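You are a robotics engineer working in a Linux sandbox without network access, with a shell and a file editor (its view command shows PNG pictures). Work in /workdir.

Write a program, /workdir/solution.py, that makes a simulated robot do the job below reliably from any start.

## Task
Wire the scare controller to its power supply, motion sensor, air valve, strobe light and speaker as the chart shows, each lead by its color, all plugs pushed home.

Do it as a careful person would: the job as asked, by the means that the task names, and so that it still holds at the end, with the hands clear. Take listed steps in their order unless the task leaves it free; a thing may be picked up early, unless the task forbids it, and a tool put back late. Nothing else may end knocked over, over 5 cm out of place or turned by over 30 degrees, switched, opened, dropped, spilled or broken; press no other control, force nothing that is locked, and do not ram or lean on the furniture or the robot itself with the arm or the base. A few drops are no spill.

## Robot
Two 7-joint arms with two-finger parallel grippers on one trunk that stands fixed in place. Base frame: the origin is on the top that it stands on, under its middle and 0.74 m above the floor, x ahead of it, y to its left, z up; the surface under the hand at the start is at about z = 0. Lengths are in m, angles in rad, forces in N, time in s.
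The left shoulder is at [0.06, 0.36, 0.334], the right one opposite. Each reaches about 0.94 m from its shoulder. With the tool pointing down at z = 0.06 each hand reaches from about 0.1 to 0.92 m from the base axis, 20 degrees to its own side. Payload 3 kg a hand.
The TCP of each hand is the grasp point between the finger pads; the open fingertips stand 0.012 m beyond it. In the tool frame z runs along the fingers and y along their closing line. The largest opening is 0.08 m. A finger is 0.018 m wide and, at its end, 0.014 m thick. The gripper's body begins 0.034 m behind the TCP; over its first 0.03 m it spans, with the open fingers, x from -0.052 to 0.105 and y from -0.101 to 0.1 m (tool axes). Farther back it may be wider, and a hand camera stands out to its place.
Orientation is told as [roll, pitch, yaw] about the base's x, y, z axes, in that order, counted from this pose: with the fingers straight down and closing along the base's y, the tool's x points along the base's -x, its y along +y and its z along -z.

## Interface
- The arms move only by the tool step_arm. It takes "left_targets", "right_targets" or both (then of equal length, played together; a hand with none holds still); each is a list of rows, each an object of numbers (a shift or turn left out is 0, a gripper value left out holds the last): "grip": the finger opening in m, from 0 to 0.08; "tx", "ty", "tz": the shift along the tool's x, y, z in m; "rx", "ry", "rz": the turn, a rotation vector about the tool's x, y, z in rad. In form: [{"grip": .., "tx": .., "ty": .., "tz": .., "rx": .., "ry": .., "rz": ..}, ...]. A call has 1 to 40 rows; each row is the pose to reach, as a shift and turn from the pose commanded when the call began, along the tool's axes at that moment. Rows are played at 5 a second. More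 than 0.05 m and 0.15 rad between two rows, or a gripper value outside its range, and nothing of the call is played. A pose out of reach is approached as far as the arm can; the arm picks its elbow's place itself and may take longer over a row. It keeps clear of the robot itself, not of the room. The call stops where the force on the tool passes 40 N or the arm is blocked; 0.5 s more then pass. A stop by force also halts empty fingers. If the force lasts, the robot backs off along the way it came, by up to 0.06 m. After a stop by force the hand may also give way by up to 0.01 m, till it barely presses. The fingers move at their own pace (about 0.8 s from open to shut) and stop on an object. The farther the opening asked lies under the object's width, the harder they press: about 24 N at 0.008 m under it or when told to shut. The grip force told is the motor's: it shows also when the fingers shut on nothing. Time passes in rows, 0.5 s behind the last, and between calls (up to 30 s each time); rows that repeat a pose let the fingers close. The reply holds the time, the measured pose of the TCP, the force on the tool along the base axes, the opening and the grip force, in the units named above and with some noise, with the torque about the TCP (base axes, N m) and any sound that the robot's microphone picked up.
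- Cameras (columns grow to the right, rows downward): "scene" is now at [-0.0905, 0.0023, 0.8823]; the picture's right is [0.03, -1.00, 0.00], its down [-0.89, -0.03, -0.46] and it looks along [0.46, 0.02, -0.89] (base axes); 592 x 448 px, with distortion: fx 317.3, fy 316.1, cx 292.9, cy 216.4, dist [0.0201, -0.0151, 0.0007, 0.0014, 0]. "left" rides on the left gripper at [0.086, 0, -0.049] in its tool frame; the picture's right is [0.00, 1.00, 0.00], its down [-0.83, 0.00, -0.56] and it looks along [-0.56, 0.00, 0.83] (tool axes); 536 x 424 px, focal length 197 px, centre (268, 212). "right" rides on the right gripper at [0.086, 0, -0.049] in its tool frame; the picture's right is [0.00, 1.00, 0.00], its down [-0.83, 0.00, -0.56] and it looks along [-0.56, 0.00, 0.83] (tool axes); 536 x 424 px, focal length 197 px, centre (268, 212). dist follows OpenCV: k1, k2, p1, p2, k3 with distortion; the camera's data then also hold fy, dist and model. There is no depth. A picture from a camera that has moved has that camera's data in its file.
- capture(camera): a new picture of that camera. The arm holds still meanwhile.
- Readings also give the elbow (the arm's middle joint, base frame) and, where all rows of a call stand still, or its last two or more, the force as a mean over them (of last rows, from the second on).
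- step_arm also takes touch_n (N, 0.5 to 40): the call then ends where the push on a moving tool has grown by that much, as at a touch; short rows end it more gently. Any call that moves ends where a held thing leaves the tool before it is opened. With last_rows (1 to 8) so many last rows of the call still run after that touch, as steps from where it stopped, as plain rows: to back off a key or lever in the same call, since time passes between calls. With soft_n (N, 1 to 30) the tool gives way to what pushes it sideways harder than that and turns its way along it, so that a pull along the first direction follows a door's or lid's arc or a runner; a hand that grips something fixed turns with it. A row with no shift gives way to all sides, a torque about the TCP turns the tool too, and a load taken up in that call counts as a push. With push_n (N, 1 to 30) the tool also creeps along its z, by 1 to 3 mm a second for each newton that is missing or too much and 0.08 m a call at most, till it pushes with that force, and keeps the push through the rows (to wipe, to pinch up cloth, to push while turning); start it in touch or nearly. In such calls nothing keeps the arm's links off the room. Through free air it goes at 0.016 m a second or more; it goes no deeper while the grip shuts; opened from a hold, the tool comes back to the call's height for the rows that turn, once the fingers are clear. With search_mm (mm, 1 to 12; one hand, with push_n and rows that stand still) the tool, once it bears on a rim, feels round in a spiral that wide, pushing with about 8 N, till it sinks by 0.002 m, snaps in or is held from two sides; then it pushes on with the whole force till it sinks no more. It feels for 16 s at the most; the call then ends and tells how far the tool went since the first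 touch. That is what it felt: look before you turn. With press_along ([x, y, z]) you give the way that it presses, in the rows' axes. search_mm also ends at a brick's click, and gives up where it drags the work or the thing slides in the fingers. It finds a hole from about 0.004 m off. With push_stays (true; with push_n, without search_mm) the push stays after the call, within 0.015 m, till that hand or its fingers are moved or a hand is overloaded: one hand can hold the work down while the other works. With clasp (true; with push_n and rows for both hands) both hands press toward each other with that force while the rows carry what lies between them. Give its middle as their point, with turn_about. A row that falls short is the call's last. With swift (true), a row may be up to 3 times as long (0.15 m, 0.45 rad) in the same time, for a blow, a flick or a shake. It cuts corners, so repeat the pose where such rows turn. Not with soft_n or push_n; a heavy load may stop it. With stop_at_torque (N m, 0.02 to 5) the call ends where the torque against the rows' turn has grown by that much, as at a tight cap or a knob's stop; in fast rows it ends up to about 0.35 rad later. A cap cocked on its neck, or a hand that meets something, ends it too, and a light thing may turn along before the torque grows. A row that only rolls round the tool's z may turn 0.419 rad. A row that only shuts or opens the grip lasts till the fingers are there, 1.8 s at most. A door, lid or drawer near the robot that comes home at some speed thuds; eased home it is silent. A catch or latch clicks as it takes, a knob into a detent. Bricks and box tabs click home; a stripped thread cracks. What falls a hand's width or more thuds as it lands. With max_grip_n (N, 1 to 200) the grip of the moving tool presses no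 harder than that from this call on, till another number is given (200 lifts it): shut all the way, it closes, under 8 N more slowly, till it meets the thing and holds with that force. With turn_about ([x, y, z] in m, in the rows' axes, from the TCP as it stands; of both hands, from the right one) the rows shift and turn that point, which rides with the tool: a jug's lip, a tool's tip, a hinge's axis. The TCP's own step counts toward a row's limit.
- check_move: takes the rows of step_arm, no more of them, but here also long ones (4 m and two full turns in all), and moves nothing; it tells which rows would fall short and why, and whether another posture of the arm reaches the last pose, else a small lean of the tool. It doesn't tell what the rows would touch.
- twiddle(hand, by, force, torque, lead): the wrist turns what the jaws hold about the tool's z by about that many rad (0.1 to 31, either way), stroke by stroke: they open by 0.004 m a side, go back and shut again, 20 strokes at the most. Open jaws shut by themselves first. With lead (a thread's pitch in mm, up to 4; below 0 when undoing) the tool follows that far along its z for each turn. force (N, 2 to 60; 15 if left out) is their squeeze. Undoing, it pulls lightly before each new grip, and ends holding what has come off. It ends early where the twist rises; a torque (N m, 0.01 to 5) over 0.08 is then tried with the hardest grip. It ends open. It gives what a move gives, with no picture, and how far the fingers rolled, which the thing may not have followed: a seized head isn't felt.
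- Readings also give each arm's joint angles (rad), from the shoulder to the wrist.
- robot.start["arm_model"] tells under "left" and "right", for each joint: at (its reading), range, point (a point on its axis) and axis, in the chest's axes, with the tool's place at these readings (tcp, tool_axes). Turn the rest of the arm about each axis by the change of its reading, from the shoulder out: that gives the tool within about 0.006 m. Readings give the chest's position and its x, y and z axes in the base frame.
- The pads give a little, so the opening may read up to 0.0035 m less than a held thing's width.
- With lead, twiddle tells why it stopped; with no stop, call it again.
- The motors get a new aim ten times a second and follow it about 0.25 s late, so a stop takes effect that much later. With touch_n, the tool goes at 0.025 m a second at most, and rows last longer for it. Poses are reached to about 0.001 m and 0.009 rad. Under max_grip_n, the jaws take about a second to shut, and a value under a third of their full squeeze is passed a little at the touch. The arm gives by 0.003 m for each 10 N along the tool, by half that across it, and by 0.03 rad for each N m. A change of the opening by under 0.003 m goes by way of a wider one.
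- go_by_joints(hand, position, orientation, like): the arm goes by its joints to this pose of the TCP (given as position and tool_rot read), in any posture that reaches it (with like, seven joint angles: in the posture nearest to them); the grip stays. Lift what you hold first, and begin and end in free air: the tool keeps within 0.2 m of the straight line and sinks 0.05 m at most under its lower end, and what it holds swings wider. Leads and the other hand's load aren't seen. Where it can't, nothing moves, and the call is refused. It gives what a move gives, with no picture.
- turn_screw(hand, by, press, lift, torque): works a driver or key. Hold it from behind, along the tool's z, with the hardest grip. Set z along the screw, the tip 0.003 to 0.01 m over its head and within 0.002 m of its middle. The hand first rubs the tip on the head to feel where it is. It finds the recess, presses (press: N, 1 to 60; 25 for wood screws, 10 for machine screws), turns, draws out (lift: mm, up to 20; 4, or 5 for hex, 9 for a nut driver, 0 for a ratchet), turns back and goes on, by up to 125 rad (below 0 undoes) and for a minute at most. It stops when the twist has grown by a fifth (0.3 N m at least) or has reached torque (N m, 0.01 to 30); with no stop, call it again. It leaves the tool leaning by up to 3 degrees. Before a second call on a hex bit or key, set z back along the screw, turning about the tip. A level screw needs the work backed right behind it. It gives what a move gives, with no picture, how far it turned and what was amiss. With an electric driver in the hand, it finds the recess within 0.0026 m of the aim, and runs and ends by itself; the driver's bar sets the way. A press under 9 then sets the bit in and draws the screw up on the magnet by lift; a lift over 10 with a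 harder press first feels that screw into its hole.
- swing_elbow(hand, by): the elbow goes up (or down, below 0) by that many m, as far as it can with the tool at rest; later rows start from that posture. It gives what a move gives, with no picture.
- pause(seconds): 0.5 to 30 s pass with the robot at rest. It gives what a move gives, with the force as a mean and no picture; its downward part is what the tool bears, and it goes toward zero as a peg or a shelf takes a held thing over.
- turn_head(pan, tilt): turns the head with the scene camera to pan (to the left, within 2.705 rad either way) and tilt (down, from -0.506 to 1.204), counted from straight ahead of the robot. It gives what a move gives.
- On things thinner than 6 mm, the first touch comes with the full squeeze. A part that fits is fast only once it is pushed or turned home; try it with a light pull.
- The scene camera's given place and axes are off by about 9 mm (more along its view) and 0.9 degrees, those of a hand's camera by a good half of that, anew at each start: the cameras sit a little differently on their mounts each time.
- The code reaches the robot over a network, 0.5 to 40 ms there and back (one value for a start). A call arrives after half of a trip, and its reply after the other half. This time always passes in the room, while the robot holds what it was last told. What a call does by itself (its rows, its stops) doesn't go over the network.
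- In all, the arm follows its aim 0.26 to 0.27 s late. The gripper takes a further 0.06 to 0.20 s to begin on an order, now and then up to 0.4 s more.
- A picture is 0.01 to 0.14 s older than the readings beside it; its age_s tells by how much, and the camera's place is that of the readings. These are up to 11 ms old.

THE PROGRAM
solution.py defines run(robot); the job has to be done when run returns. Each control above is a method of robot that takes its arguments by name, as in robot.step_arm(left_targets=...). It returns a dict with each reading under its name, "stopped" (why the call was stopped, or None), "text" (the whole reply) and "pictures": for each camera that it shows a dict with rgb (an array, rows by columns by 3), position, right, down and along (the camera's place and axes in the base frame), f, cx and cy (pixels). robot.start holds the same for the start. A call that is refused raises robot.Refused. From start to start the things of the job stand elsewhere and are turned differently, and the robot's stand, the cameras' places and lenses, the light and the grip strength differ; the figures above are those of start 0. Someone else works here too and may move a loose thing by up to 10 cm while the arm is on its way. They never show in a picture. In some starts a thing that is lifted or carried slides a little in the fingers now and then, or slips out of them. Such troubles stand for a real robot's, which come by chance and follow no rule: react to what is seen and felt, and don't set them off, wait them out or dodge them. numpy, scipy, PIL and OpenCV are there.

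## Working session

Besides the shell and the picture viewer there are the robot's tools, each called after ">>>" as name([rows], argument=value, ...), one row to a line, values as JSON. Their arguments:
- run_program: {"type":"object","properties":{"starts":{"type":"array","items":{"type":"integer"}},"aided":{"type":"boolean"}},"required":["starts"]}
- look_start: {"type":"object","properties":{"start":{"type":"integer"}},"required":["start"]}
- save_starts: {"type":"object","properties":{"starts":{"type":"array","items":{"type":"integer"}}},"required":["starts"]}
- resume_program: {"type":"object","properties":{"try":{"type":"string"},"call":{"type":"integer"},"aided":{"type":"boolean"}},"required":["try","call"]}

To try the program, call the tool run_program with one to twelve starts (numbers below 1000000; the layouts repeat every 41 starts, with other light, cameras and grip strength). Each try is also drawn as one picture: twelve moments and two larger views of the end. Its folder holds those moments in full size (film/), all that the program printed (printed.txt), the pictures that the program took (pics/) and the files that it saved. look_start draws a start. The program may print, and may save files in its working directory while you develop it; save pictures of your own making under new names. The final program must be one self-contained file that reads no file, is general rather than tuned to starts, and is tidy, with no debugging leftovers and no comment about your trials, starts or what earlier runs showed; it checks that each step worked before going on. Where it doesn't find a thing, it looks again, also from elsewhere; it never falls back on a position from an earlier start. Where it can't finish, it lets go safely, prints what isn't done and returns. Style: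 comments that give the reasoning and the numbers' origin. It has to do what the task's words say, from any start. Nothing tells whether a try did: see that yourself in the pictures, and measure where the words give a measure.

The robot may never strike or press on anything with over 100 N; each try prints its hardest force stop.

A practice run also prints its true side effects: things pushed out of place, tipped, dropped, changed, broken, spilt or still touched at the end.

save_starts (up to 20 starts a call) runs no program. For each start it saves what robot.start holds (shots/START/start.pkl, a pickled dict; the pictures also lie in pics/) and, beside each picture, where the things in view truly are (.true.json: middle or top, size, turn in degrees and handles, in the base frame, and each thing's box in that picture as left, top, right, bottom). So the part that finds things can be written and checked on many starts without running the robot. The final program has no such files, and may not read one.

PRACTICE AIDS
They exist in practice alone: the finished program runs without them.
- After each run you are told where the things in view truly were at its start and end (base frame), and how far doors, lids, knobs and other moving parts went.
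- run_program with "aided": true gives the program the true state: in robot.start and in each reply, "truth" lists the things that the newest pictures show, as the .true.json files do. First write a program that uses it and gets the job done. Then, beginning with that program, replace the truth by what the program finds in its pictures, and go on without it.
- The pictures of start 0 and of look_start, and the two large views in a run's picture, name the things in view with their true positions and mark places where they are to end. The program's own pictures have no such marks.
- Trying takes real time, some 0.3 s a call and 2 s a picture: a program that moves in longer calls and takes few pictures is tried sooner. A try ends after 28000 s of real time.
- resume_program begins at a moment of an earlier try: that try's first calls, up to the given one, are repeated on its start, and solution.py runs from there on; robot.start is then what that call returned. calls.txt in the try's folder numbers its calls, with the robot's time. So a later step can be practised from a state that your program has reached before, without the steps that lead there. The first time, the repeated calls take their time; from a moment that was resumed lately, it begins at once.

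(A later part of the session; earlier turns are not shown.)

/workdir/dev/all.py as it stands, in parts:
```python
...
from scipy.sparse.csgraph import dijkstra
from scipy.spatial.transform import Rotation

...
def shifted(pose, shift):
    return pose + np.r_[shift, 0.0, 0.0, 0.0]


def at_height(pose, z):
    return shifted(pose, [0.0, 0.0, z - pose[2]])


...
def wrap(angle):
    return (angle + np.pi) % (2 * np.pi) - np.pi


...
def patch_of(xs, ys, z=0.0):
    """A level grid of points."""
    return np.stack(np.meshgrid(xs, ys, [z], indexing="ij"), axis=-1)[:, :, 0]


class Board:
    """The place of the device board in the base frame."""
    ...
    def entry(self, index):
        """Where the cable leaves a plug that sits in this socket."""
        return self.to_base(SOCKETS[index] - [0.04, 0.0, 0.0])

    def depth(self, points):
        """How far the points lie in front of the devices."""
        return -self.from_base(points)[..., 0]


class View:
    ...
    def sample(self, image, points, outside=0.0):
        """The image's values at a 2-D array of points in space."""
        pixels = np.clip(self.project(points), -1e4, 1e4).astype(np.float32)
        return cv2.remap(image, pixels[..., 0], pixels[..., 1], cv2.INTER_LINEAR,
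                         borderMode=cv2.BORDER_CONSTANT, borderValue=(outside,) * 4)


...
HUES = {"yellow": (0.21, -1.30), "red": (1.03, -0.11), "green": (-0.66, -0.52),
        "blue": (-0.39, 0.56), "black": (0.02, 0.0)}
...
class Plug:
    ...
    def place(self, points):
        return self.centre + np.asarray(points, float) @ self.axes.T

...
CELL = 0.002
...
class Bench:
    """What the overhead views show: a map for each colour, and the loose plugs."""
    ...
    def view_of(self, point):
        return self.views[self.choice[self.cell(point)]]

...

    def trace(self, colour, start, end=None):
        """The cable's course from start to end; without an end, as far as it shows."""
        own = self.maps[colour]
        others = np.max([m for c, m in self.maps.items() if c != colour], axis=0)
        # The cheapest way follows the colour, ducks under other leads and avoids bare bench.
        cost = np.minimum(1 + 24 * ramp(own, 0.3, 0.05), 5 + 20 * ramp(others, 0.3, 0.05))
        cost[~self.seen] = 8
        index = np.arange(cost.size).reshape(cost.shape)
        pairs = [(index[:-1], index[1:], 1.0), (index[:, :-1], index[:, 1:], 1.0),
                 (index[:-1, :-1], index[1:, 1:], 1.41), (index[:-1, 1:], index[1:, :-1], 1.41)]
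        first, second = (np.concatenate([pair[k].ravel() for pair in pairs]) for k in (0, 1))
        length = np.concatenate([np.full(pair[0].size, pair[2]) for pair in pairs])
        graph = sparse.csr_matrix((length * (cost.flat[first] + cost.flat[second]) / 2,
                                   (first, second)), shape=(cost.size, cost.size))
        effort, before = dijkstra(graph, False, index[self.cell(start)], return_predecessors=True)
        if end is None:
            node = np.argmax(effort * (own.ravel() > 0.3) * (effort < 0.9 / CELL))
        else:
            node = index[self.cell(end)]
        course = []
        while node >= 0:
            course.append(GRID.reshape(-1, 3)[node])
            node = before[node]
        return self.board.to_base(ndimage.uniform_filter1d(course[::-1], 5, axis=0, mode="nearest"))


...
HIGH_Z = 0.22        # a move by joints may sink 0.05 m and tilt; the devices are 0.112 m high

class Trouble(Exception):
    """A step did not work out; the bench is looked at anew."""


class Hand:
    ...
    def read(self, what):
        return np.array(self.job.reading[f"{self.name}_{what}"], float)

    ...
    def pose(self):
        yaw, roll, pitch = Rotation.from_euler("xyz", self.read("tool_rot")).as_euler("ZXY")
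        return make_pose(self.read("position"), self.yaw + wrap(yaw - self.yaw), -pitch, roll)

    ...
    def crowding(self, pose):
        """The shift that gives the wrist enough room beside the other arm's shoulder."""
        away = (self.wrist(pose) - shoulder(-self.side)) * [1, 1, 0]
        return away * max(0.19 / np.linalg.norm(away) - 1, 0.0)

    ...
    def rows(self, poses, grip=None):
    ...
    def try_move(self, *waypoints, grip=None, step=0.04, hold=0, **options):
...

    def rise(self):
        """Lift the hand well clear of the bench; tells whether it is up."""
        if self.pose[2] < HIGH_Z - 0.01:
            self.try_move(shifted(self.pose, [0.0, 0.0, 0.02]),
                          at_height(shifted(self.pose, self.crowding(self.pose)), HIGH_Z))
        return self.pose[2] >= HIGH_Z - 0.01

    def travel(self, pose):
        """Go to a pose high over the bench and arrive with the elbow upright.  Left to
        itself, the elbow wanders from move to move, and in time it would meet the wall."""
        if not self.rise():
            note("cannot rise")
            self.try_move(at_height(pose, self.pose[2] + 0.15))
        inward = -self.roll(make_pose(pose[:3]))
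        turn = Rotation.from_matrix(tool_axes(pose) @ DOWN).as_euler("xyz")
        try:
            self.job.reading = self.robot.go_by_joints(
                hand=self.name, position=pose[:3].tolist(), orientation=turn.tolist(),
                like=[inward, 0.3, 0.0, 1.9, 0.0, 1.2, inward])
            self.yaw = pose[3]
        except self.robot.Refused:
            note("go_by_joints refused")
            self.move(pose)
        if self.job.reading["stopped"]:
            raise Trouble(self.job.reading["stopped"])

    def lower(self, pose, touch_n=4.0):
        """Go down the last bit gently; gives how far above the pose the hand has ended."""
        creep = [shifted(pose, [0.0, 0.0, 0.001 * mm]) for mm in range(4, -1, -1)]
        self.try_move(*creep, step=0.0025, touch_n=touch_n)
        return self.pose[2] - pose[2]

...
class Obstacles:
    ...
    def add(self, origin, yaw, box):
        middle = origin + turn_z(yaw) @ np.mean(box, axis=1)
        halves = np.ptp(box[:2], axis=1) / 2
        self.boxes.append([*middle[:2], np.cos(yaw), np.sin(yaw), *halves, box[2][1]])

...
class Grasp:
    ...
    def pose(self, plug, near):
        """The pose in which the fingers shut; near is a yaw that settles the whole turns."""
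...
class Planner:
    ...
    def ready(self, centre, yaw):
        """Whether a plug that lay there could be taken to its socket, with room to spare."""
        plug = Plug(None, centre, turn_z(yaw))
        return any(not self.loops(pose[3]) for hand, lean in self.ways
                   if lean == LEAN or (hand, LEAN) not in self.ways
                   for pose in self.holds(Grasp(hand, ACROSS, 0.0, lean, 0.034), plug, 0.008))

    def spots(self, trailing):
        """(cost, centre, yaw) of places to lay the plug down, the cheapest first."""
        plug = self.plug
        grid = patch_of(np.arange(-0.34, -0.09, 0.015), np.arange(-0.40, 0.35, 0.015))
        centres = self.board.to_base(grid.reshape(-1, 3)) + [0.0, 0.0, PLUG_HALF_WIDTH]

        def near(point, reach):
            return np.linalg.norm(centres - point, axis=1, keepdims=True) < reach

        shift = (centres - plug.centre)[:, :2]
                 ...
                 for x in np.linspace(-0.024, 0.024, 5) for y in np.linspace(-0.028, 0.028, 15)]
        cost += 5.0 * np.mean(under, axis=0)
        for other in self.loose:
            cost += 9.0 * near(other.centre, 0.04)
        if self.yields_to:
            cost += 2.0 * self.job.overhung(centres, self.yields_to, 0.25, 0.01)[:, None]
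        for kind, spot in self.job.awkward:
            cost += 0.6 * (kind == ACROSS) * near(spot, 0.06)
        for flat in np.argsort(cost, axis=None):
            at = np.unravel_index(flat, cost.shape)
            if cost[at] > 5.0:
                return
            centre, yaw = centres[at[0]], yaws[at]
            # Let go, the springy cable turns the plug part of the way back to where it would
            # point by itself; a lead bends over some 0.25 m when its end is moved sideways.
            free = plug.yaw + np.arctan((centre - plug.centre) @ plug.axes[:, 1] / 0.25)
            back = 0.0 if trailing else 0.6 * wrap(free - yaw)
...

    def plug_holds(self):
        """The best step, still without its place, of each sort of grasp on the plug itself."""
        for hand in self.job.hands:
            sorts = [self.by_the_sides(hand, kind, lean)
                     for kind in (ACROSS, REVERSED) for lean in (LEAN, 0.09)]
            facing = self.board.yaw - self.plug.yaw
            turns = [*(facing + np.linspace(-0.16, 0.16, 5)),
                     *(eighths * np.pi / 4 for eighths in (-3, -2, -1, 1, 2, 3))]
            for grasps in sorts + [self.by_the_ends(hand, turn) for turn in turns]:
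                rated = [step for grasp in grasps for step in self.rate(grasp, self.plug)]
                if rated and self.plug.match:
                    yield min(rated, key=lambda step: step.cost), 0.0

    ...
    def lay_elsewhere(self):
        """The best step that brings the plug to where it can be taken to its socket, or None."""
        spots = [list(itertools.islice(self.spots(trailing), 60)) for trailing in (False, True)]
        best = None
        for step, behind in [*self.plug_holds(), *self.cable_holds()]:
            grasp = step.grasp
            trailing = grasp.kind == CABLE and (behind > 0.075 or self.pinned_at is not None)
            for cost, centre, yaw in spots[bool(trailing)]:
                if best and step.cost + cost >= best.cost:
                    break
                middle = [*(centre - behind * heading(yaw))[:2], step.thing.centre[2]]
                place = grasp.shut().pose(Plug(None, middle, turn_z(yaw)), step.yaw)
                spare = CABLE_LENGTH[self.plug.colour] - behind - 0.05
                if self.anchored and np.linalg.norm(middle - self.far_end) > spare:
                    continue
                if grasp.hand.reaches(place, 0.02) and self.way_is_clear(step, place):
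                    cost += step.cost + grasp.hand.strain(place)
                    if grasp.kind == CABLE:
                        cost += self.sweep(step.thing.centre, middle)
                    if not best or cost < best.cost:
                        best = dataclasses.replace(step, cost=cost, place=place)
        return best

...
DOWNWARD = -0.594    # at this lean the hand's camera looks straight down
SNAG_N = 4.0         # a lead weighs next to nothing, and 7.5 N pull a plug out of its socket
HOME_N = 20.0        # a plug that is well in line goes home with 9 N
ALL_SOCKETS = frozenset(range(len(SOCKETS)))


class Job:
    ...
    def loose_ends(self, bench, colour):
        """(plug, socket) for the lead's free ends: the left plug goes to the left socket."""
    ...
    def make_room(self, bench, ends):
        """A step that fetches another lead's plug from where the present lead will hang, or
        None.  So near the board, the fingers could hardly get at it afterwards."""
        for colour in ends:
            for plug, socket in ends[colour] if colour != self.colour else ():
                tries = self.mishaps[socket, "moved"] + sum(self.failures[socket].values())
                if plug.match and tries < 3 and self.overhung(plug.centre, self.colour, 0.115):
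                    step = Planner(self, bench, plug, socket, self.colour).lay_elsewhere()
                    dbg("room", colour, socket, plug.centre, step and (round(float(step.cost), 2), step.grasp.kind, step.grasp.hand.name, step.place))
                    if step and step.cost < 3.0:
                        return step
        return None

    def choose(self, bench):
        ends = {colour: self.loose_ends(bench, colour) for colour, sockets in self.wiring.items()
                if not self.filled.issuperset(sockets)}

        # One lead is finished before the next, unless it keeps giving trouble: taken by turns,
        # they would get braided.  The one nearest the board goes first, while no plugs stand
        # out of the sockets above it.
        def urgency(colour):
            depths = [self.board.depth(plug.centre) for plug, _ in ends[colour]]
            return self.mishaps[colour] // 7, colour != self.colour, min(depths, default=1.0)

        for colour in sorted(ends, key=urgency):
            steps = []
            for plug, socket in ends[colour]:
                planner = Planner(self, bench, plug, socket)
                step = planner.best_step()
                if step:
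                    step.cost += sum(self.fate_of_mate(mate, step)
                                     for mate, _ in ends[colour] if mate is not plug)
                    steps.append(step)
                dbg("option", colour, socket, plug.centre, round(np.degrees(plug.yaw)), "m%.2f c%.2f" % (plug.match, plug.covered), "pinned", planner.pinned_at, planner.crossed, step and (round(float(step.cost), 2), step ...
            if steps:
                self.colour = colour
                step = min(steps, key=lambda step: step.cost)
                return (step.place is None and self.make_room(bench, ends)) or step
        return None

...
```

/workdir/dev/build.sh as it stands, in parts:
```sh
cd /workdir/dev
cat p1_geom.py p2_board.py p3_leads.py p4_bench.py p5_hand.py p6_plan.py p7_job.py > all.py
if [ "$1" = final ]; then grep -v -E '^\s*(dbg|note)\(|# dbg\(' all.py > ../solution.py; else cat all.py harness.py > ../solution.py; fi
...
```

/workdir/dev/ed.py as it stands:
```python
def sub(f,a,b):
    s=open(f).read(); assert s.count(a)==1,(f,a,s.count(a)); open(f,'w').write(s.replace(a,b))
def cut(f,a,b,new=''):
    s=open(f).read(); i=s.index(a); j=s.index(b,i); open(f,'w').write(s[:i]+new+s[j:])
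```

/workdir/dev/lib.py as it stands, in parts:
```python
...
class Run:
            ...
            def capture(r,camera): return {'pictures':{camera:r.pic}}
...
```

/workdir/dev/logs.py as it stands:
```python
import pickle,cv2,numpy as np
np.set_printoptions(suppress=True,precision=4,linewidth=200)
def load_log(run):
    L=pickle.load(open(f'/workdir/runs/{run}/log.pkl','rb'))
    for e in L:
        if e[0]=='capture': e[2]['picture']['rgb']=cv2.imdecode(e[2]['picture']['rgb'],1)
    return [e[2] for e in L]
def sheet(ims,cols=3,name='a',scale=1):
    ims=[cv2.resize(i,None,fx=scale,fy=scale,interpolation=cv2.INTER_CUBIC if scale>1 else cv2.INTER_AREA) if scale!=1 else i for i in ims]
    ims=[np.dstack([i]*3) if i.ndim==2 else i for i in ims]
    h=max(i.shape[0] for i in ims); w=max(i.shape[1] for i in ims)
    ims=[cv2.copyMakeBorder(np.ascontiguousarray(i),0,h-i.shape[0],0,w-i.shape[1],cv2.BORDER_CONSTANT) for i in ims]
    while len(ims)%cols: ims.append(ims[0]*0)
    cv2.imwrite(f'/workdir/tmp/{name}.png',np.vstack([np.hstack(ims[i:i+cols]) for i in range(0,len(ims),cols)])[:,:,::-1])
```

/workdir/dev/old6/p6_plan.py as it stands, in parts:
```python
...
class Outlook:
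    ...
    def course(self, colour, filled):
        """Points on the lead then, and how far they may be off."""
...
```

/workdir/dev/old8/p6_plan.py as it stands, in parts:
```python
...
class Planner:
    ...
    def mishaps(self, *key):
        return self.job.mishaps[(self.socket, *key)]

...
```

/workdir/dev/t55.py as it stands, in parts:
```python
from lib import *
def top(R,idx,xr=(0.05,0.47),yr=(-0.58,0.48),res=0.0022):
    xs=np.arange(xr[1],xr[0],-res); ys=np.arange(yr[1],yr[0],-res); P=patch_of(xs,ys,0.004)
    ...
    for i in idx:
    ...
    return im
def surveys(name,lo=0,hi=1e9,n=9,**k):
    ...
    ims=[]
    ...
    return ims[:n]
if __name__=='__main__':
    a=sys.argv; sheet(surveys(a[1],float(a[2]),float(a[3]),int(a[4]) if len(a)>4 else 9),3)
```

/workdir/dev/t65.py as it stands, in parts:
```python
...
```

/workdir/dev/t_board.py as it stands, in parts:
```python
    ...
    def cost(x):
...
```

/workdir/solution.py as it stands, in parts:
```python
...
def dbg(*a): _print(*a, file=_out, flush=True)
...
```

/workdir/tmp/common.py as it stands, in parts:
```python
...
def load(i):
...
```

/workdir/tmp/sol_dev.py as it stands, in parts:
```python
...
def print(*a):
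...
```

```bash
cd /workdir/dev; cat > t67.py <<'E'
import glob,re,collections,sys,pickle,numpy as np
from logs import *
MATE={0:3,3:0,1:2,2:1,4:9,9:4,5:8,8:5,6:7,7:6}
out=[]
for f in sorted(glob.glob('/workdir/runs/0%s_*/log.txt'%(sys.argv[1] if len(sys.argv)>1 else '2[0-9]'))):
    opt={}; cur=None; rows=[]; pic=0
    for l in open(f):
        m=re.search(r'picture (\d+)',l)
        if m: pic=int(m.group(1))
        if l.startswith('option'):
            w=l.split(); m=re.search(r'pinned (\S+) (\w+)',l); opt[int(w[2])]=(m.group(1)!='None',np.array(re.search(r'\[([^\]]*)\]',l).group(1).split(),float))
        elif l.startswith('== step ') and len(l.split())>6:
            w=l.split(); s=int(w[4]); cur=dict(run=f.split('/')[3],t=float(w[2]),col=w[3],s=s,kind=w[5],what=w[7],cost=float(w[8]),opt=dict(opt),fail=None,pic=pic); rows.append(cur)
        elif l.startswith('>> Once more') and cur: cur['fail']=l.split('lead: ')[1][:22].strip()
    done=set()
    for i,r in enumerate(rows):
        s=r['s']
        if s in r['opt'] and r['opt'][s][0] and s not in done:
            done.add(s)
            mate=[q for q in rows[:i] if q['s']==MATE[s] and q['what']=='in' and not q['fail']]
            was=mate[-1]['opt'].get(s) if mate else None
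            n=sum(q['s']==s for q in rows[i:]); nf=sum(q['s']==s and q['fail'] is not None for q in rows[i:])
            pre=[q['fail'] for q in rows[:i] if q['s']==s and q['fail']]
            order=list(dict.fromkeys(q['col'] for q in rows[:i] if q['what']=='in' and q['col']!=r['col']))
            print(r['run'],int(r['t']),r['col'],s,r['opt'][s][1][:2].round(2),'mate in' if mate else '', '' if was is None else 'was pinned' if was[0] else 'DRAGGED %.2f'%np.linalg.norm(was[1]-r['opt'][s][1]),'steps',n,'fails',nf,''.join(c[0] if c!='black' else 'k' for c in order),pre or '')
E
python3 t67.py
```

```text
020_start14 373 red 6 [0.32 0.21] mate in was pinned steps 2 fails 0 y 
020_start14 558 green 4 [0.28 0.2 ] mate in was pinned steps 1 fails 0 yr 
020_start14 655 blue 8 [ 0.34 -0.15] mate in was pinned steps 2 fails 1 yrg 
020_start25 632 black 3 [ 0.25 -0.09] mate in DRAGGED 0.26 steps 2 fails 0 bgyr 
020_start26 490 yellow 2 [ 0.35 -0.15] mate in was pinned steps 7 fails 7 br 
020_start29 595 green 4 [0.32 0.1 ] mate in was pinned steps 5 fails 2 byk 
020_start30 331 blue 5 [0.41 0.11] mate in was pinned steps 2 fails 0 y 
020_start30 414 red 7 [ 0.33 -0.2 ]   steps 3 fails 0 yb 
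020_start30 641 green 4 [0.3  0.13] mate in DRAGGED 0.14 steps 2 fails 0 ybr 
020_start31 460 blue 5 [ 0.32 -0.01] mate in was pinned steps 2 fails 0 yr 
020_start31 598 green 4 [0.27 0.09] mate in DRAGGED 0.18 steps 2 fails 0 yrb 
020_start32 308 blue 5 [0.39 0.15] mate in was pinned steps 2 fails 0 y 
020_start32 498 red 6 [0.32 0.12] mate in was pinned steps 4 fails 1 yb 
020_start33 1082 black 3 [ 0.27 -0.19] mate in DRAGGED 0.34 steps 6 fails 5 bygr 
020_start34 329 red 6 [0.38 0.03] mate in DRAGGED 0.02 steps 12 fails 8 b 
020_start34 572 yellow 2 [ 0.36 -0.2 ] mate in was pinned steps 4 fails 3 br 
020_start35 294 blue 5 [0.4  0.16] mate in DRAGGED 0.08 steps 2 fails 0 y 
020_start35 439 red 6 [0.38 0.11] mate in was pinned steps 7 fails 7 yb 
021_start0 620 red 6 [0.32 0.13] mate in DRAGGED 0.00 steps 2 fails 0 byk ['it snagged on somethin']
021_start18 716 green 9 [ 0.28 -0.26] mate in DRAGGED 0.01 steps 9 fails 2 byr ['it snagged on somethin']
021_start3 696 green 4 [0.28 0.14] mate in DRAGGED 0.17 steps 2 fails 0 ybrk 
021_start33 776 black 0 [ 0.29 -0.06] mate in was pinned steps 2 fails 0 bgy 
021_start34 378 red 6 [0.38 0.04] mate in was pinned steps 4 fails 1 b 
021_start34 779 green 4 [0.25 0.13] mate in was pinned steps 2 fails 0 bry 
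021_start35 501 green 4 [0.31 0.15] mate in DRAGGED 0.19 steps 2 fails 0 yb 
021_start36 444 green 4 [0.3 0.2] mate in DRAGGED 0.13 steps 2 fails 1 by 
021_start37 626 blue 5 [0.31 0.13] mate in was pinned steps 2 fails 0 ryg 
021_start38 474 yellow 2 [ 0.32 -0.18] mate in DRAGGED 0.16 steps 2 fails 0 rb 
021_start38 613 green 4 [0.28 0.15] mate in DRAGGED 0.10 steps 2 fails 0 rby 
023_start54 553 green 4 [0.32 0.14] mate in DRAGGED 0.22 steps 2 fails 0 yb 
023_start55 372 red 6 [0.3  0.21] mate in was pinned steps 2 fails 0 y 
023_start55 518 green 4 [0.28 0.2 ] mate in was pinned steps 1 fails 0 yr 
023_start60 264 yellow 2 [ 0.34 -0.24] mate in was pinned steps 3 fails 1 b 
023_start61 618 red 6 [0.32 0.16] mate in was pinned steps 3 fails 1 byk 
023_start63 876 green 9 [ 0.28 -0.15] mate in was pinned steps 5 fails 1 ybkr 
023_start64 440 black 3 [ 0.33 -0.09] mate in DRAGGED 0.35 steps 2 fails 0 b ['another lead hangs ove']
023_start64 599 yellow 1 [0.35 0.21] mate in DRAGGED 0.01 steps 3 fails 1 bk 
023_start90 509 green 4 [0.3  0.15] mate in DRAGGED 0.15 steps 4 fails 1 by 
023_start90 737 red 6 [0.3  0.14] mate in was pinned steps 2 fails 0 byg 
023_start93 656 yellow 1 [0.31 0.28] mate in DRAGGED 0.01 steps 2 fails 0 rbk 
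023_start94 421 green 9 [ 0.33 -0.2 ]   steps 1 fails 0 by 
025_start59 871 green 9 [ 0.28 -0.26] mate in DRAGGED 0.00 steps 20 fails 11 byr ['it snagged on somethin']
025_start65 396 blue 5 [0.33 0.12] mate in was pinned steps 2 fails 0 y 
025_start66 669 black 3 [ 0.25 -0.09] mate in DRAGGED 0.26 steps 2 fails 0 bgyr 
025_start70 776 black 0 [0.37 0.16] mate in DRAGGED 0.02 steps 3 fails 1 byg ['it snagged on somethin']
025_start71 436 blue 5 [0.25 0.12] mate in DRAGGED 0.01 steps 2 fails 0 y ['it snagged on somethin']
025_start71 524 red 7 [ 0.33 -0.2 ]   steps 2 fails 0 yb 
025_start72 416 red 6 [0.3  0.21] mate in DRAGGED 0.05 steps 3 fails 2 y 
025_start72 928 green 9 [ 0.29 -0.27] mate in was pinned steps 3 fails 1 yrb 
025_start73 777 red 6 [0.32 0.07] mate in was pinned steps 3 fails 1 yb 
025_start74 1041 black 0 [ 0.26 -0.07] mate in DRAGGED 0.06 steps 1 fails 0 byrg ['the plug is not where', 'a finger landed on som', 'it snagged on somethin']
025_start87 551 blue 5 [0.43 0.13] mate in DRAGGED 0.02 steps 2 fails 0 yr ['the fingers shut to 0.']
025_start92 523 yellow 2 [0.32 0.08] mate in DRAGGED 0.16 steps 6 fails 6 b ['the plug has tipped to']
025_start92 831 green 4 [0.28 0.21] mate in DRAGGED 0.24 steps 3 fails 1 by 
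025_start92 1019 black 0 [0.36 0.23] mate in was pinned steps 8 fails 7 byg 
027_start100 617 green 9 [ 0.29 -0.24] mate in was pinned steps 3 fails 1 bry 
027_start34 323 red 6 [0.38 0.05] mate in DRAGGED 0.01 steps 2 fails 0 b 
027_start59 651 green 9 [ 0.28 -0.25] mate in was pinned steps 1 fails 0 byr 
027_start63 699 blue 8 [0.36 0.06] mate in DRAGGED 0.07 steps 14 fails 14 yk ['the fingers shut to 0.', 'it snagged on somethin']
027_start63 958 green 9 [ 0.26 -0.16]   steps 3 fails 1 ykbr 
027_start72 349 red 6 [0.31 0.21] mate in DRAGGED 0.04 steps 1 fails 0 y 
027_start72 779 green 9 [ 0.29 -0.27] mate in was pinned steps 4 fails 1 yrb 
027_start74 564 black 0 [0.33 0.08] mate in was pinned steps 3 fails 0 by 
027_start87 356 red 6 [0.28 0.26] mate in DRAGGED 0.03 steps 4 fails 1 y 
027_start87 771 green 4 [0.3  0.13] mate in DRAGGED 0.19 steps 2 fails 0 yrb 
027_start92 745 black 3 [ 0.27 -0.05] mate in DRAGGED 0.13 steps 56 fails 55 bygr 
027_start98 544 black 3 [ 0.27 -0.18] mate in DRAGGED 0.33 steps 2 fails 0 ybg 
```

```bash
cd /workdir/dev; cat > t68.py <<'E'
from t55 import *
import glob
from multiprocessing import Pool
from scipy.spatial.distance import cdist
def course_of(job,bench,colour):
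    ends=[p for p,_ in job.loose_ends(bench,colour)]
    if not ends: return None
    body=[p.place(np.c_[np.arange(0.014,-0.024,-CELL)]*[1,0,0]) for p in ends]
    if len(ends)==1:
        mate=[s for s in job.wiring[colour] if s in job.filled][0]
        return np.vstack([body[0],bench.trace(colour,body[0][-1],job.board.entry(mate))])
    return np.vstack([body[0],bench.trace(colour,body[0][-1],body[1][-1]),body[1][::-1]])
def tops(bench,a,b):
    """[(point, score)] score>0: a on top"""
    D=cdist(a[:,:2],b[:,:2]); out=[]
    for run, in ndimage.find_objects(ndimage.label(D.min(axis=1)<0.0016)[0]):
        meet=(a[run]+b[D[run].argmin(axis=1)])/2; mid=meet.mean(axis=0)
        view=bench.view_of(mid)
        def rgb(p): return np.median(view.sample(view.rgb.astype(np.float32),p[None])[0],axis=0)
        refs=[]
        for c,d in ((a,D.min(axis=1)),(b,D.min(axis=0))):
            order=np.argsort(np.linalg.norm(c-mid,axis=1)+(d<0.005))[:16]; refs.append(rgb(c[order]))
        u=refs[0]-refs[1]; out.append((mid,float(2*(rgb(meet)-refs[1])@u/(u@u)-1)))
    return out
def steps_of(R):
    rows=[]; pic=0; filled=set()
    for l in R.txt:
        m=re.search(r'picture (\d+)',l)
        if m: pic=int(m.group(1))
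        if l.startswith('== step ') and len(l.split())>6:
            w=l.split(); rows.append(dict(t=float(w[2]),col=w[3],s=int(w[4]),what=w[7],fail=False,pic=pic))
        elif l.startswith('>> Once more'): rows[-1]['fail']=True
    for r in rows:
        r['filled']=set(filled)
        if r['what']=='in' and not r['fail']: filled.add(r['s'])
    return rows
def one(name):
    R=Run(name); S=R.surveys(); pairs=[(a,b) for a,b in zip(S,S[1:]) if b==a+1]; job=R.job; rows=steps_of(R); out=[]; done=set(); ims=[]
    for i,r in enumerate(rows):
        if r['what']!='in' or r['col'] in done: continue
        done.add(r['col'])
        if len(done)==5: break
        pair=[p for p in pairs if p[1]<=r['pic']]
        pair=[p for p in pair if p[0]>(rows[i-1]['pic'] if i else 0)][:1] or pair[-1:]
        job.filled=r['filled']; bench=Bench([R.view(k) for k in pair[0]],job.board)
        C={c:course_of(job,bench,c) for c in HUES if not job.filled.issuperset(job.wiring[c])}
        for c in C:
            if c!=r['col'] and C[c] is not None and C[r['col']] is not None:
                T=tops(bench,C[c],C[r['col']])
                later=sum(q['fail'] for q in rows[i:] if q['col']==c); own=sum(q['fail'] for q in rows[i:] if q['col']==r['col'])
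                out.append((name,int(r['t']),r['col'],c,[round(s,1) for _,s in T],later,own))
                for p,s in T:
                    v=bench.view_of(p); im=v.sample(v.rgb,p+patch_of(np.linspace(0.02,-0.02,100),np.linspace(0.035,-0.035,175)))
                    cv2.putText(im,'%s on top %.1f'%(c if s>0 else r['col'],abs(s)),(2,11),0,0.42,(255,255,255),1); ims.append(im)
    return out,ims
if __name__=='__main__':
    names=[f.split('/')[3] for f in sorted(glob.glob('/workdir/runs/02[01357]_*/log.txt'))]
    with Pool(2) as p: O=p.map(one,names,chunksize=1)
    pickle.dump(O,open('/workdir/tmp/tops.pkl','wb'))
E
time timeout 570 python3 t68.py
```

```text
real	3m30.703s
user	6m44.574s
sys	0m2.401s
```

```bash
cd /workdir/dev; python3 - <<'E'
from logs import *
import collections
O=pickle.load(open('/workdir/tmp/tops.pkl','rb'))
ims=sum((o[1] for o in O),[]); print(len(ims))
sheet(ims[::max(1,len(ims)//56)][:56],8)
rows=sum((o[0] for o in O),[])
# per (run, other lead): was it ever on top of a lead that was wired before it / under / neither
G=collections.defaultdict(lambda:[set(),0])
for n,t,w,c,T,later,own in rows:
    g=G[n,c]; g[1]=max(g[1],later)
    if any(s>0.2 for s in T): g[0].add('over')
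    if any(s<-0.2 for s in T): g[0].add('under')
S=collections.defaultdict(list)
for k,(s,l) in G.items(): S['over' if 'over' in s else 'under' if s else 'none'].append(l)
for k,v in S.items(): print(k,len(v),'any',np.mean(np.array(v)>0).round(2),'>=3',np.mean(np.array(v)>=3).round(3),sorted(v)[-12:])
for r in rows:
    if r[5]>=3 and r[4]: print(r)
E
```

```text
355
none 74 any 0.16 >=3 0.014 [1, 1, 1, 1, 1, 1, 1, 1, 1, 2, 2, 3]
under 79 any 0.23 >=3 0.038 [1, 1, 1, 1, 1, 1, 2, 2, 2, 3, 3, 7]
over 87 any 0.29 >=3 0.138 [3, 3, 3, 3, 5, 7, 7, 7, 8, 12, 16, 55]
('020_start26', 306, 'red', 'yellow', [0.9], 7, 0)
('020_start33', 117, 'blue', 'green', [-0.8], 3, 0)
('020_start33', 117, 'blue', 'black', [-0.4], 5, 0)
('020_start33', 475, 'green', 'black', [1.8], 5, 3)
('020_start34', 113, 'blue', 'yellow', [-0.8], 3, 0)
('020_start34', 113, 'blue', 'red', [-1.1, 1.0], 8, 0)
('020_start34', 265, 'red', 'yellow', [-0.7, -1.3], 3, 8)
('020_start34', 531, 'yellow', 'red', [1.5], 6, 3)
('020_start35', 249, 'blue', 'red', [-1.3], 7, 0)
('021_start18', 464, 'red', 'green', [1.1], 3, 0)
('025_start59', 160, 'blue', 'green', [-1.1], 12, 3)
('025_start59', 633, 'red', 'green', [1.1], 12, 0)
('025_start70', 184, 'blue', 'black', [-0.3, 1.5], 3, 0)
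('025_start70', 369, 'yellow', 'black', [2.1, 0.3], 3, 0)
('025_start70', 473, 'green', 'black', [0.5, -0.7], 3, 0)
('025_start74', 167, 'blue', 'black', [0.5], 3, 0)
('025_start92', 163, 'blue', 'black', [1.7], 7, 0)
('025_start92', 769, 'green', 'black', [1.0], 7, 1)
('027_start63', 114, 'yellow', 'blue', [1.1], 16, 1)
('027_start63', 376, 'black', 'blue', [0.9], 16, 0)
('027_start70', 154, 'blue', 'yellow', [1.9, -1.1, 1.3], 3, 0)
('027_start92', 319, 'yellow', 'black', [-1.1], 55, 0)
('027_start92', 474, 'green', 'black', [1.2], 55, 0)
('027_start92', 585, 'red', 'black', [-1.1], 55, 0)
```

View /workdir/tmp/a.png

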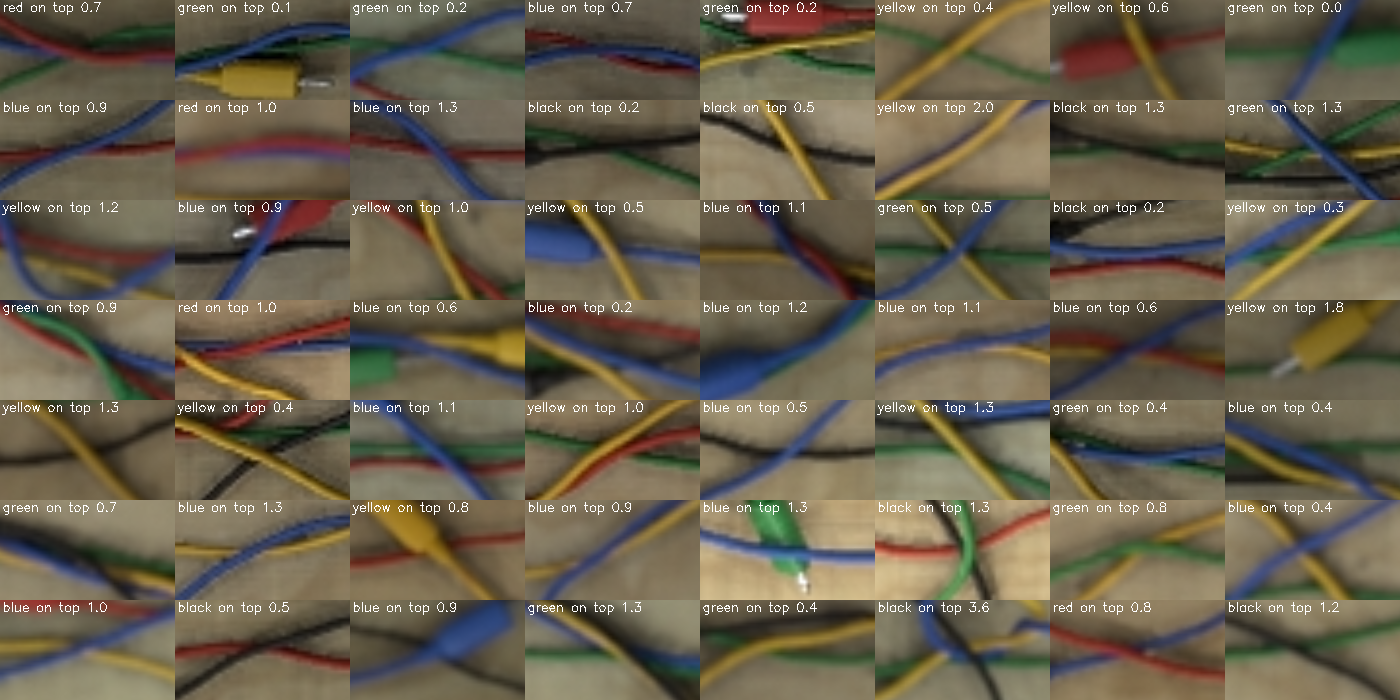

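```bash
cd /workdir/dev; cat > t69.py <<'E'
import t68
from t68 import *
def strips(bench,a,b):
    D=cdist(a[:,:2],b[:,:2]); out=[]
    for run, in ndimage.find_objects(ndimage.label(D.min(axis=1)<0.002)[0]):
        mid=a[run].mean(axis=0); view=bench.view_of(mid); rec=[]
        for c,d in ((a,D.min(axis=1)),(b,D.min(axis=0))):
            aside=np.cross(np.gradient(ndimage.uniform_filter1d(c,3,axis=0),axis=0),[0,0,1.]); aside/=np.linalg.norm(aside,axis=1,keepdims=True)+1e-9
            s=view.sample(view.rgb.astype(np.float32),c[:,None]+aside[:,None]*np.c_[np.linspace(-0.004,0.004,9)])
            rec.append((s,d,cdist(c[:,:2],a[run,:2]).min(axis=1)))
        out.append((mid,rec))
    return out
def one(name):
    R=Run(name); S=R.surveys(); pairs=[(a,b) for a,b in zip(S,S[1:]) if b==a+1]; job=R.job; rows=steps_of(R); out=[]
    for i in (0,3,6):
        r=rows[i]; pair=[p for p in pairs if p[1]<=r['pic']]
        pair=[p for p in pair if p[0]>(rows[i-1]['pic'] if i else 0)][:1] or pair[-1:]
        job.filled=r['filled']; bench=Bench([R.view(k) for k in pair[0]],job.board)
        C={c:course_of(job,bench,c) for c in HUES if not job.filled.issuperset(job.wiring[c])}
        for c,d in itertools.combinations(C,2):
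            if C[c] is not None and C[d] is not None:
                for p,rec in strips(bench,C[c],C[d]):
                    v=bench.view_of(p); im=v.sample(v.rgb,p+patch_of(np.linspace(0.016,-0.016,100),np.linspace(0.028,-0.028,175)))
                    out.append((name,i,c,d,rec,im))
    return out
if __name__=='__main__':
    names=[f.split('/')[3] for f in sorted(glob.glob('/workdir/runs/02[357]_*/log.txt'))]
    with Pool(2) as p: O=p.map(one,names,chunksize=1)
    pickle.dump(sum(O,[]),open('/workdir/tmp/strips.pkl','wb'))
E
time timeout 570 python3 t69.py
cat > t70.py <<'E'
from lib import *
O=pickle.load(open('/workdir/tmp/strips.pkl','rb')); print(len(O))
def gap(s,d,far):
    s=np.log(s+10); s=s-0.5*s.mean(axis=2,keepdims=True)
    own=np.median(s[np.argsort(far+(d<0.005))[:30],4],axis=0)
    return np.linalg.norm(s[far<0.003,2:7]-own,axis=2).min(axis=1).max()
ims=[]; S=[]
for name,i,c,d,rec,im in O:
    g=[gap(*r) for r in rec]; s=g[1]-g[0]; S.append(s); im=im.copy()
    cv2.putText(im,'%s/%s %.2f %.2f'%((c,d,*g) if s>0 else (d,c,*g[::-1])),(2,11),0,0.42,(255,255,255),1); ims.append((abs(s),im))
print(np.percentile(np.abs(S),[10,25,50,75]))
ims=ims[int(sys.argv[1])::max(1,len(ims)//64)][:64]; ims.sort(key=lambda t:t[0])
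sheet([i for _,i in ims],8)
E
python3 t70.py 0
```

```text
418
[0.1091 0.217  0.3844 0.5463]
real	1m46.611s
user	3m28.287s
sys	0m1.228s
```

View /workdir/tmp/a.png

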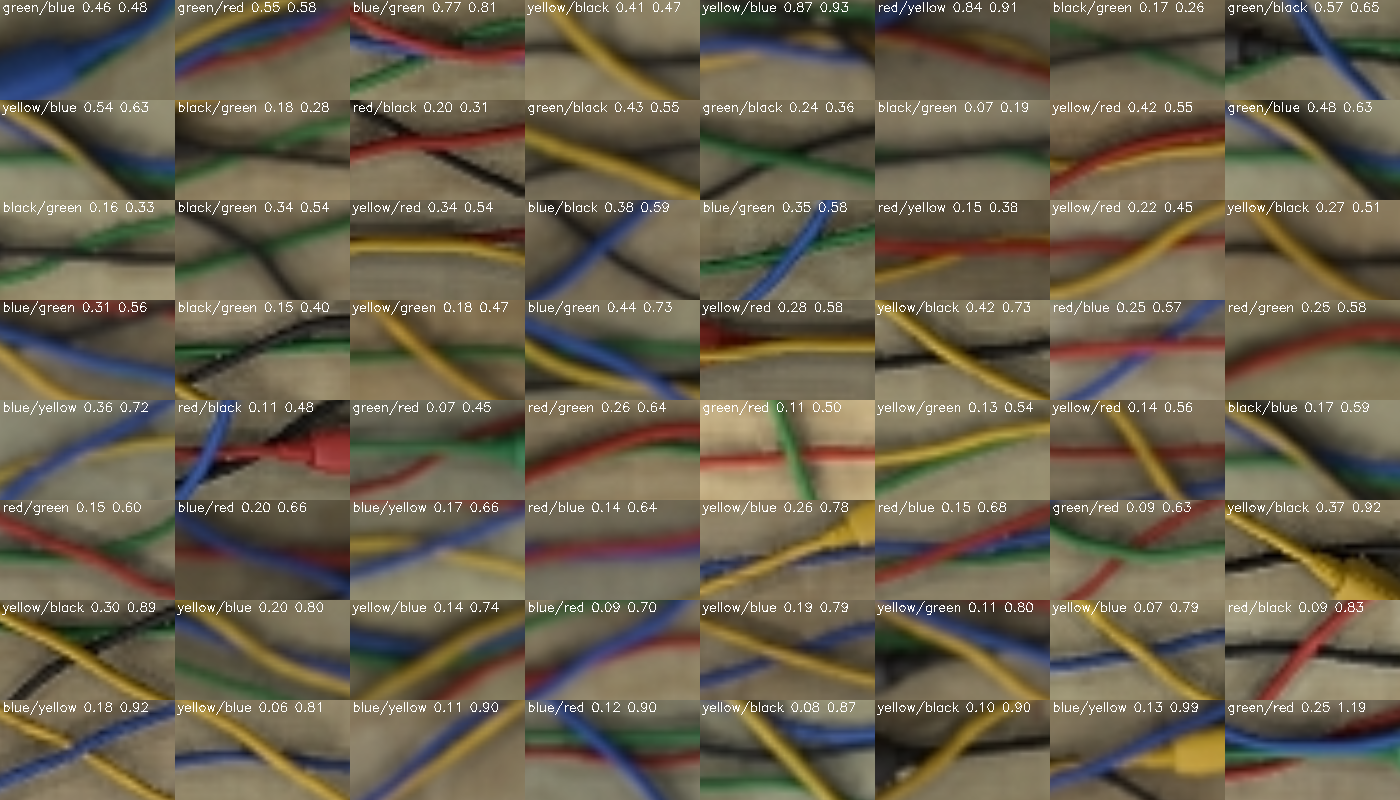

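```bash
cd /workdir/dev; mkdir -p old12; cp p*.py old12/; cat > e9.py <<'E'
from ed import *
sub('p1_geom.py','from scipy.spatial.transform import Rotation','from scipy.spatial.distance import cdist\nfrom scipy.spatial.transform import Rotation')
sub('p4_bench.py','''    def trace(self, colour, start, end=None):''','''    def lies_over(self, upper, lower):
        """Whether the first of two leads, given by their courses, passes over the second.
        Where they cross, the upper one keeps its colour and the other shows a gap."""
        apart = cdist(upper[:, :2], lower[:, :2])

        def gap(course, aloof, spot):
            view, away = self.view_of(spot[0]), cdist(course[:, :2], spot[:, :2]).min(axis=1)
            aside = np.cross(np.gradient(course, axis=0) / CELL, [0.0, 0.0, 1.0])
            strip = course[:, None] + aside[:, None] * np.c_[np.linspace(-0.002, 0.002, 5)]
            tones = np.log(view.sample(view.rgb.astype(np.float32), strip) + 10)
            tones -= 0.5 * tones.mean(axis=2, keepdims=True)         # hue counts more than shade
            own = np.median(tones[np.argsort(away + (aloof < 0.005))[:30], 2], axis=0)
            return np.linalg.norm(tones[away < 0.003] - own, axis=2).min(axis=1).max()

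        for run, in ndimage.find_objects(ndimage.label(apart.min(axis=1) < 0.002)[0]):
            # With a gap of over 0.45 in both, a third lead lies on top.
            if gap(upper, apart.min(axis=1), upper[run]) < min(
                    gap(lower, apart.min(axis=0), upper[run]) - 0.08, 0.45):
                return True
        return False

    def trace(self, colour, start, end=None):''')
cut('p7_job.py','''        # One lead is finished before the next, unless''','''        for colour in sorted(ends, key=urgency):''','''        courses = {colour: bench.course(*(plug for plug, _ in pair))
                   for colour, pair in ends.items() if len(pair) == 2}

        # One lead is finished before the next, unless it keeps giving trouble: taken by turns,
        # they would get braided.  So would a lead that is lifted from under a loose one.  Of
        # the others, the one nearest the board goes first, while no plugs stand out above it.
        def urgency(colour):
            above = [other for other in courses if colour in courses and other != colour
                     and bench.lies_over(courses[other], courses[colour])]
            dbg("above", colour, above)
            depths = [self.board.depth(plug.centre) for plug, _ in ends[colour]]
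            return (self.mishaps[colour] // 7, self.filled.isdisjoint(self.wiring[colour]),
                    len(above), colour != self.colour, min(depths, default=1.0))

''')
sub('p7_job.py','''                step = min(steps, key=lambda step: step.cost)
                return (step.place is None and self.make_room(bench, ends)) or step
''','''                return self.make_room(bench, ends) or min(steps, key=lambda step: step.cost)
''')
sub('p7_job.py','''        None.  So near the board, the fingers could hardly get at it afterwards."""''','''        None.  So near the board, the fingers could hardly get at it afterwards.  This comes
        before any move of the present lead, which thus stays on top."""''')
sub('p4_bench.py','''    def lies_over(self''','''    def course(self, first, second):
        """The line of a loose lead, from the front of one plug to that of the other."""
        ends = [plug.place(np.c_[np.arange(0.014, -0.024, -CELL)] * [1, 0, 0])
                for plug in (first, second)]
        return np.vstack([ends[0], self.trace(first.colour, ends[0][-1], ends[1][-1]),
                          ends[1][::-1]])

    def lies_over(self''')
# freeing drags
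sub('p6_plan.py','''    def spots(self, trailing):
        """(cost, centre, yaw) of places to lay the plug down, the cheapest first."""''','''    def spots(self, trailing):
        """(cost, centre, yaw) of the best places to lay the plug down, the cheapest first."""''')
cut('p6_plan.py','''        for flat in np.argsort(cost, axis=None):''','''    def plug_holds(self):''','''        good, makeshift = [], []
        for flat in np.argsort(cost, axis=None):
            at = np.unravel_index(flat, cost.shape)
            if cost[at] > 5.0 or len(good) == 60:
                break
            centre, yaw = centres[at[0]], yaws[at]
            # Let go, the springy cable turns the plug part of the way back to where it would
            # point by itself; a lead bends over some 0.25 m when its end is moved sideways.
            free = plug.yaw + np.arctan((centre - plug.centre) @ plug.axes[:, 1] / 0.25)
            back = 0.0 if trailing else 0.6 * wrap(free - yaw)
            if all(self.ready(centre, yaw + t) for t in (min(back, 0) - 0.15, max(back, 0) + 0.15)):
                good.append((cost[at], centre, yaw))
            elif trailing and self.pinned_at is not None:    # freed, even if it needs another move
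                makeshift.append((cost[at] + 1.0, centre, yaw))
        return sorted(good + makeshift[:150], key=lambda spot: spot[0])

''')
sub('p6_plan.py','''spots = [list(itertools.islice(self.spots(trailing), 60)) for trailing in (False, True)]''','''spots = [self.spots(trailing) for trailing in (False, True)]''')
# rising
cut('p5_hand.py','''    def rise(self):''','''    def travel(self, pose):''','''    def rise(self):
        """Lift the hand well clear of the bench; tells whether it is up.  A loop of cable may
        cling to the fingers: then they follow its pull a little, so that it drops off."""
        for limit in SNAG_N * np.array([1, 1, 1, 2, 4, 7]):
            if self.pose[2] >= HIGH_Z - 0.01:
                break
            self.try_move(shifted(self.pose, [0.0, 0.0, 0.02]),
                          at_height(shifted(self.pose, self.crowding(self.pose)), HIGH_Z),
                          touch_n=float(limit))
            if not self.job.reading["stopped"]:
                break
            pull = self.read("ft_force") * [1, 1, 0]
            note("hooked", self.pose[:3].round(2), pull)
            slack = shifted(self.pose, 0.04 * pull / (np.linalg.norm(pull) + 1.0))
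            self.try_move(slack, hold=3, touch_n=2 * SNAG_N)
        return self.pose[2] >= HIGH_Z - 0.01

''')
sub('p5_hand.py','''

class Trouble(''','''SNAG_N = 4.0         # a lead weighs next to nothing, and 7.5 N pull a plug out of its socket


class Trouble(''')
sub('p7_job.py','''SNAG_N = 4.0         # a lead weighs next to nothing, and 7.5 N pull a plug out of its socket
''','')
E
python3 e9.py; bash build.sh; sed -n 1,12p p5_hand.py; time python3 t65.py
cat > x_hook.py <<'E'


def run(robot):
    np.set_printoptions(suppress=True, precision=3, linewidth=200)
    global note, dbg
    note = dbg = print
    job = Job(robot)
    job.board = Board(0.451, 0.045, 0.0)
    hand = job.hand = min(job.hands, key=lambda h: h.pose[2])
    hand.elbow_room = True
    print(hand.rise(), hand.pose, hand.read('ft_force'), job.reading['clock'])
    robot.capture(camera=hand.name)
E
cat all.py x_hook.py > ../solution.py
```

```text
# ---------------------------------------------------------------- moving
LEAN = 0.26          # lifts the hand's front over the devices, and keeps its camera off the bench
CARRY_Z = 0.105      # the hand and a held plug pass over the devices
HIGH_Z = 0.22        # a move by joints may sink 0.05 m and tilt; the devices are 0.112 m high
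SNAG_N = 4.0         # a lead weighs next to nothing, and 7.5 N pull a plug out of its socket


class Trouble(Exception):
    """A step did not work out; the bench is looked at anew."""

(88, 89, 90) pinned 0.019000000000000038 course 221 0.4633429413443913
 holds [(1.54, np.float64(0.214), 'r'), (1.54, np.float64(0.214), 'r'), (1.55, np.float64(0.218), 'r'), (1.55, np.float64(0.218), 'r'), (1.57, np.float64(0.222), 'r'), (1.58, np.float64(0.226), 'r'), (1.59, np.float64(0.23), 'r'), (1.59, np.float64(0.23), 'r')]
 spots 60 [(1.09, array([0.26, 0.04]), -1.5), (1.42, array([0.28, 0.06]), -1.65), (1.46, array([0.35, 0.15]), -1.97), (1.51, array([0.35, 0.16]), -1.95), (1.53, array([0.34, 0.13]), -1.93)]
 best (np.float64(4.206008630713763), 'cable', array([0.3279, 0.1493, 0.002 ]), array([0.2923, 0.2688, 0.012 , 1.4932, 0.    , 0.    ]))
(99, 100, 101) pinned 0.02200000000000004 course 206 0.4492425147748109
 holds [(1.16, np.float64(0.119), 'r'), (1.18, np.float64(0.1), 'r'), (1.2, np.float64(0.133), 'r'), (1.21, np.float64(0.11), 'r'), (1.21, np.float64(0.137), 'r'), (1.21, np.float64(0.124), 'r'), (1.22, np.float64(0.095), 'r'), (1.23, np.float64(0.142), 'r')]
 spots 60 [(0.6, array([0.23, 0.1 ]), -0.4), (0.65, array([0.25, 0.09]), -0.31), (0.67, array([0.22, 0.1 ]), -0.36), (0.72, array([0.23, 0.09]), -0.27), (0.74, array([0.2, 0.1]), -0.32)]
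 best (np.float64(2.401819122199048), 'cable', array([0.2691, 0.1374, 0.002 ]), array([0.191 , 0.2023, 0.012 , 2.3406, 0.    , 0.    ]))
(104, 105, 106) pinned 0.028000000000000046 course 204 0.44818867724384576
 holds [(1.01, np.float64(0.071), 'r'), (1.03, np.float64(0.076), 'r'), (1.04, np.float64(0.08), 'r'), (1.06, np.float64(0.086), 'r'), (1.07, np.float64(0.09), 'r'), (1.09, np.float64(0.096), 'r'), (1.16, np.float64(0.111), 'r'), (1.16, np.float64(0.12), 'r')]
 spots 60 [(0.57, array([0.23, 0.1 ]), -0.42), (0.61, array([0.25, 0.09]), -0.33), (0.65, array([0.22, 0.1 ]), -0.37), (0.69, array([0.23, 0.09]), -0.29), (0.71, array([0.2, 0.1]), -0.33)]
 best (np.float64(2.2631987742185773), 'cable', array([0.2887, 0.1093, 0.002 ]), array([0.2115, 0.181 , 0.012 , 2.3419, 0.    , 0.    ]))
real	0m10.406s
user	0m12.206s
sys	0m0.229s
```

>>> resume_program(try="027_start87", call=255, aided=true)

```text
start 87: the program ran to its end; ended at 440 s after 4 calls; force stops 0; side effects: none; picture: runs/029_start87/film.png
truly, at the start (base frame, m): yellow lead middle [0.431, 0.147, 0.003]; yellow plug middle [0.431, 0.387, 0.007], turned 0.0 degrees; yellow plug middle [0.431, -0.093, 0.007], turned 179.0 degrees; black lead middle [0.196, -0.094, 0.003]; black plug middle [0.154, 0.14, 0.007], turned 10.0 degrees; black plug middle [0.236, -0.328, 0.007], turned -170.0 degrees; green lead middle [0.304, 0.052, 0.003]; green plug middle [0.33, 0.326, 0.007], turned -6.0 degrees; green plug middle [0.275, -0.221, 0.007], turned 174.0 degrees; blue lead middle [0.378, -0.15, 0.003]; blue plug middle [0.396, 0.087, 0.007], turned 175.0 degrees; blue plug middle [0.353, -0.386, 0.007], turned -9.0 degrees; red lead middle [0.415, -0.001, 0.003]; red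 plug middle [0.409, 0.237, 0.007], turned 0.0 degrees; red plug middle [0.419, -0.238, 0.007], turned 0.0 degrees; wiring chart middle [0.685, 0.033, 0.133], turned -91.0 degrees
truly, at the end (base frame, m): yellow lead middle [0.317, 0.143, 0.02]; yellow plug middle [0.438, 0.215, 0.042], turned -27.0 degrees; yellow plug middle [0.438, 0.133, 0.042], turned 88.0 degrees; black lead middle [0.196, -0.094, 0.003]; black plug middle [0.154, 0.14, 0.007], turned 10.0 degrees; black plug middle [0.236, -0.328, 0.007], turned -170.0 degrees; green lead middle [0.306, 0.053, 0.003]; green plug middle [0.33, 0.326, 0.007], turned -6.0 degrees; green plug middle [0.276, -0.22, 0.007], turned -11.0 degrees; blue lead middle [0.378, -0.15, 0.003]; blue plug middle [0.396, 0.087, 0.007], turned 175.0 degrees; blue plug middle [0.353, -0.386, 0.007], turned -9.0 degrees; red lead middle [0.279, -0.036, 0.01]; red plug middle [0.296, 0.157, 0.007], turned -26.0 degrees; red plug middle [0.436, -0.125, 0.042], turned -100.0 degrees; wiring chart middle [0.685, 0.033, 0.133], turned -91.0 degrees
hooked [0.28 0.06 0.09] [ 2.4  2.9 -0. ]
True [ 0.297  0.081  0.22   1.611 -0.003  0.004] [ 0.   0.  -0.1] 439.9
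```

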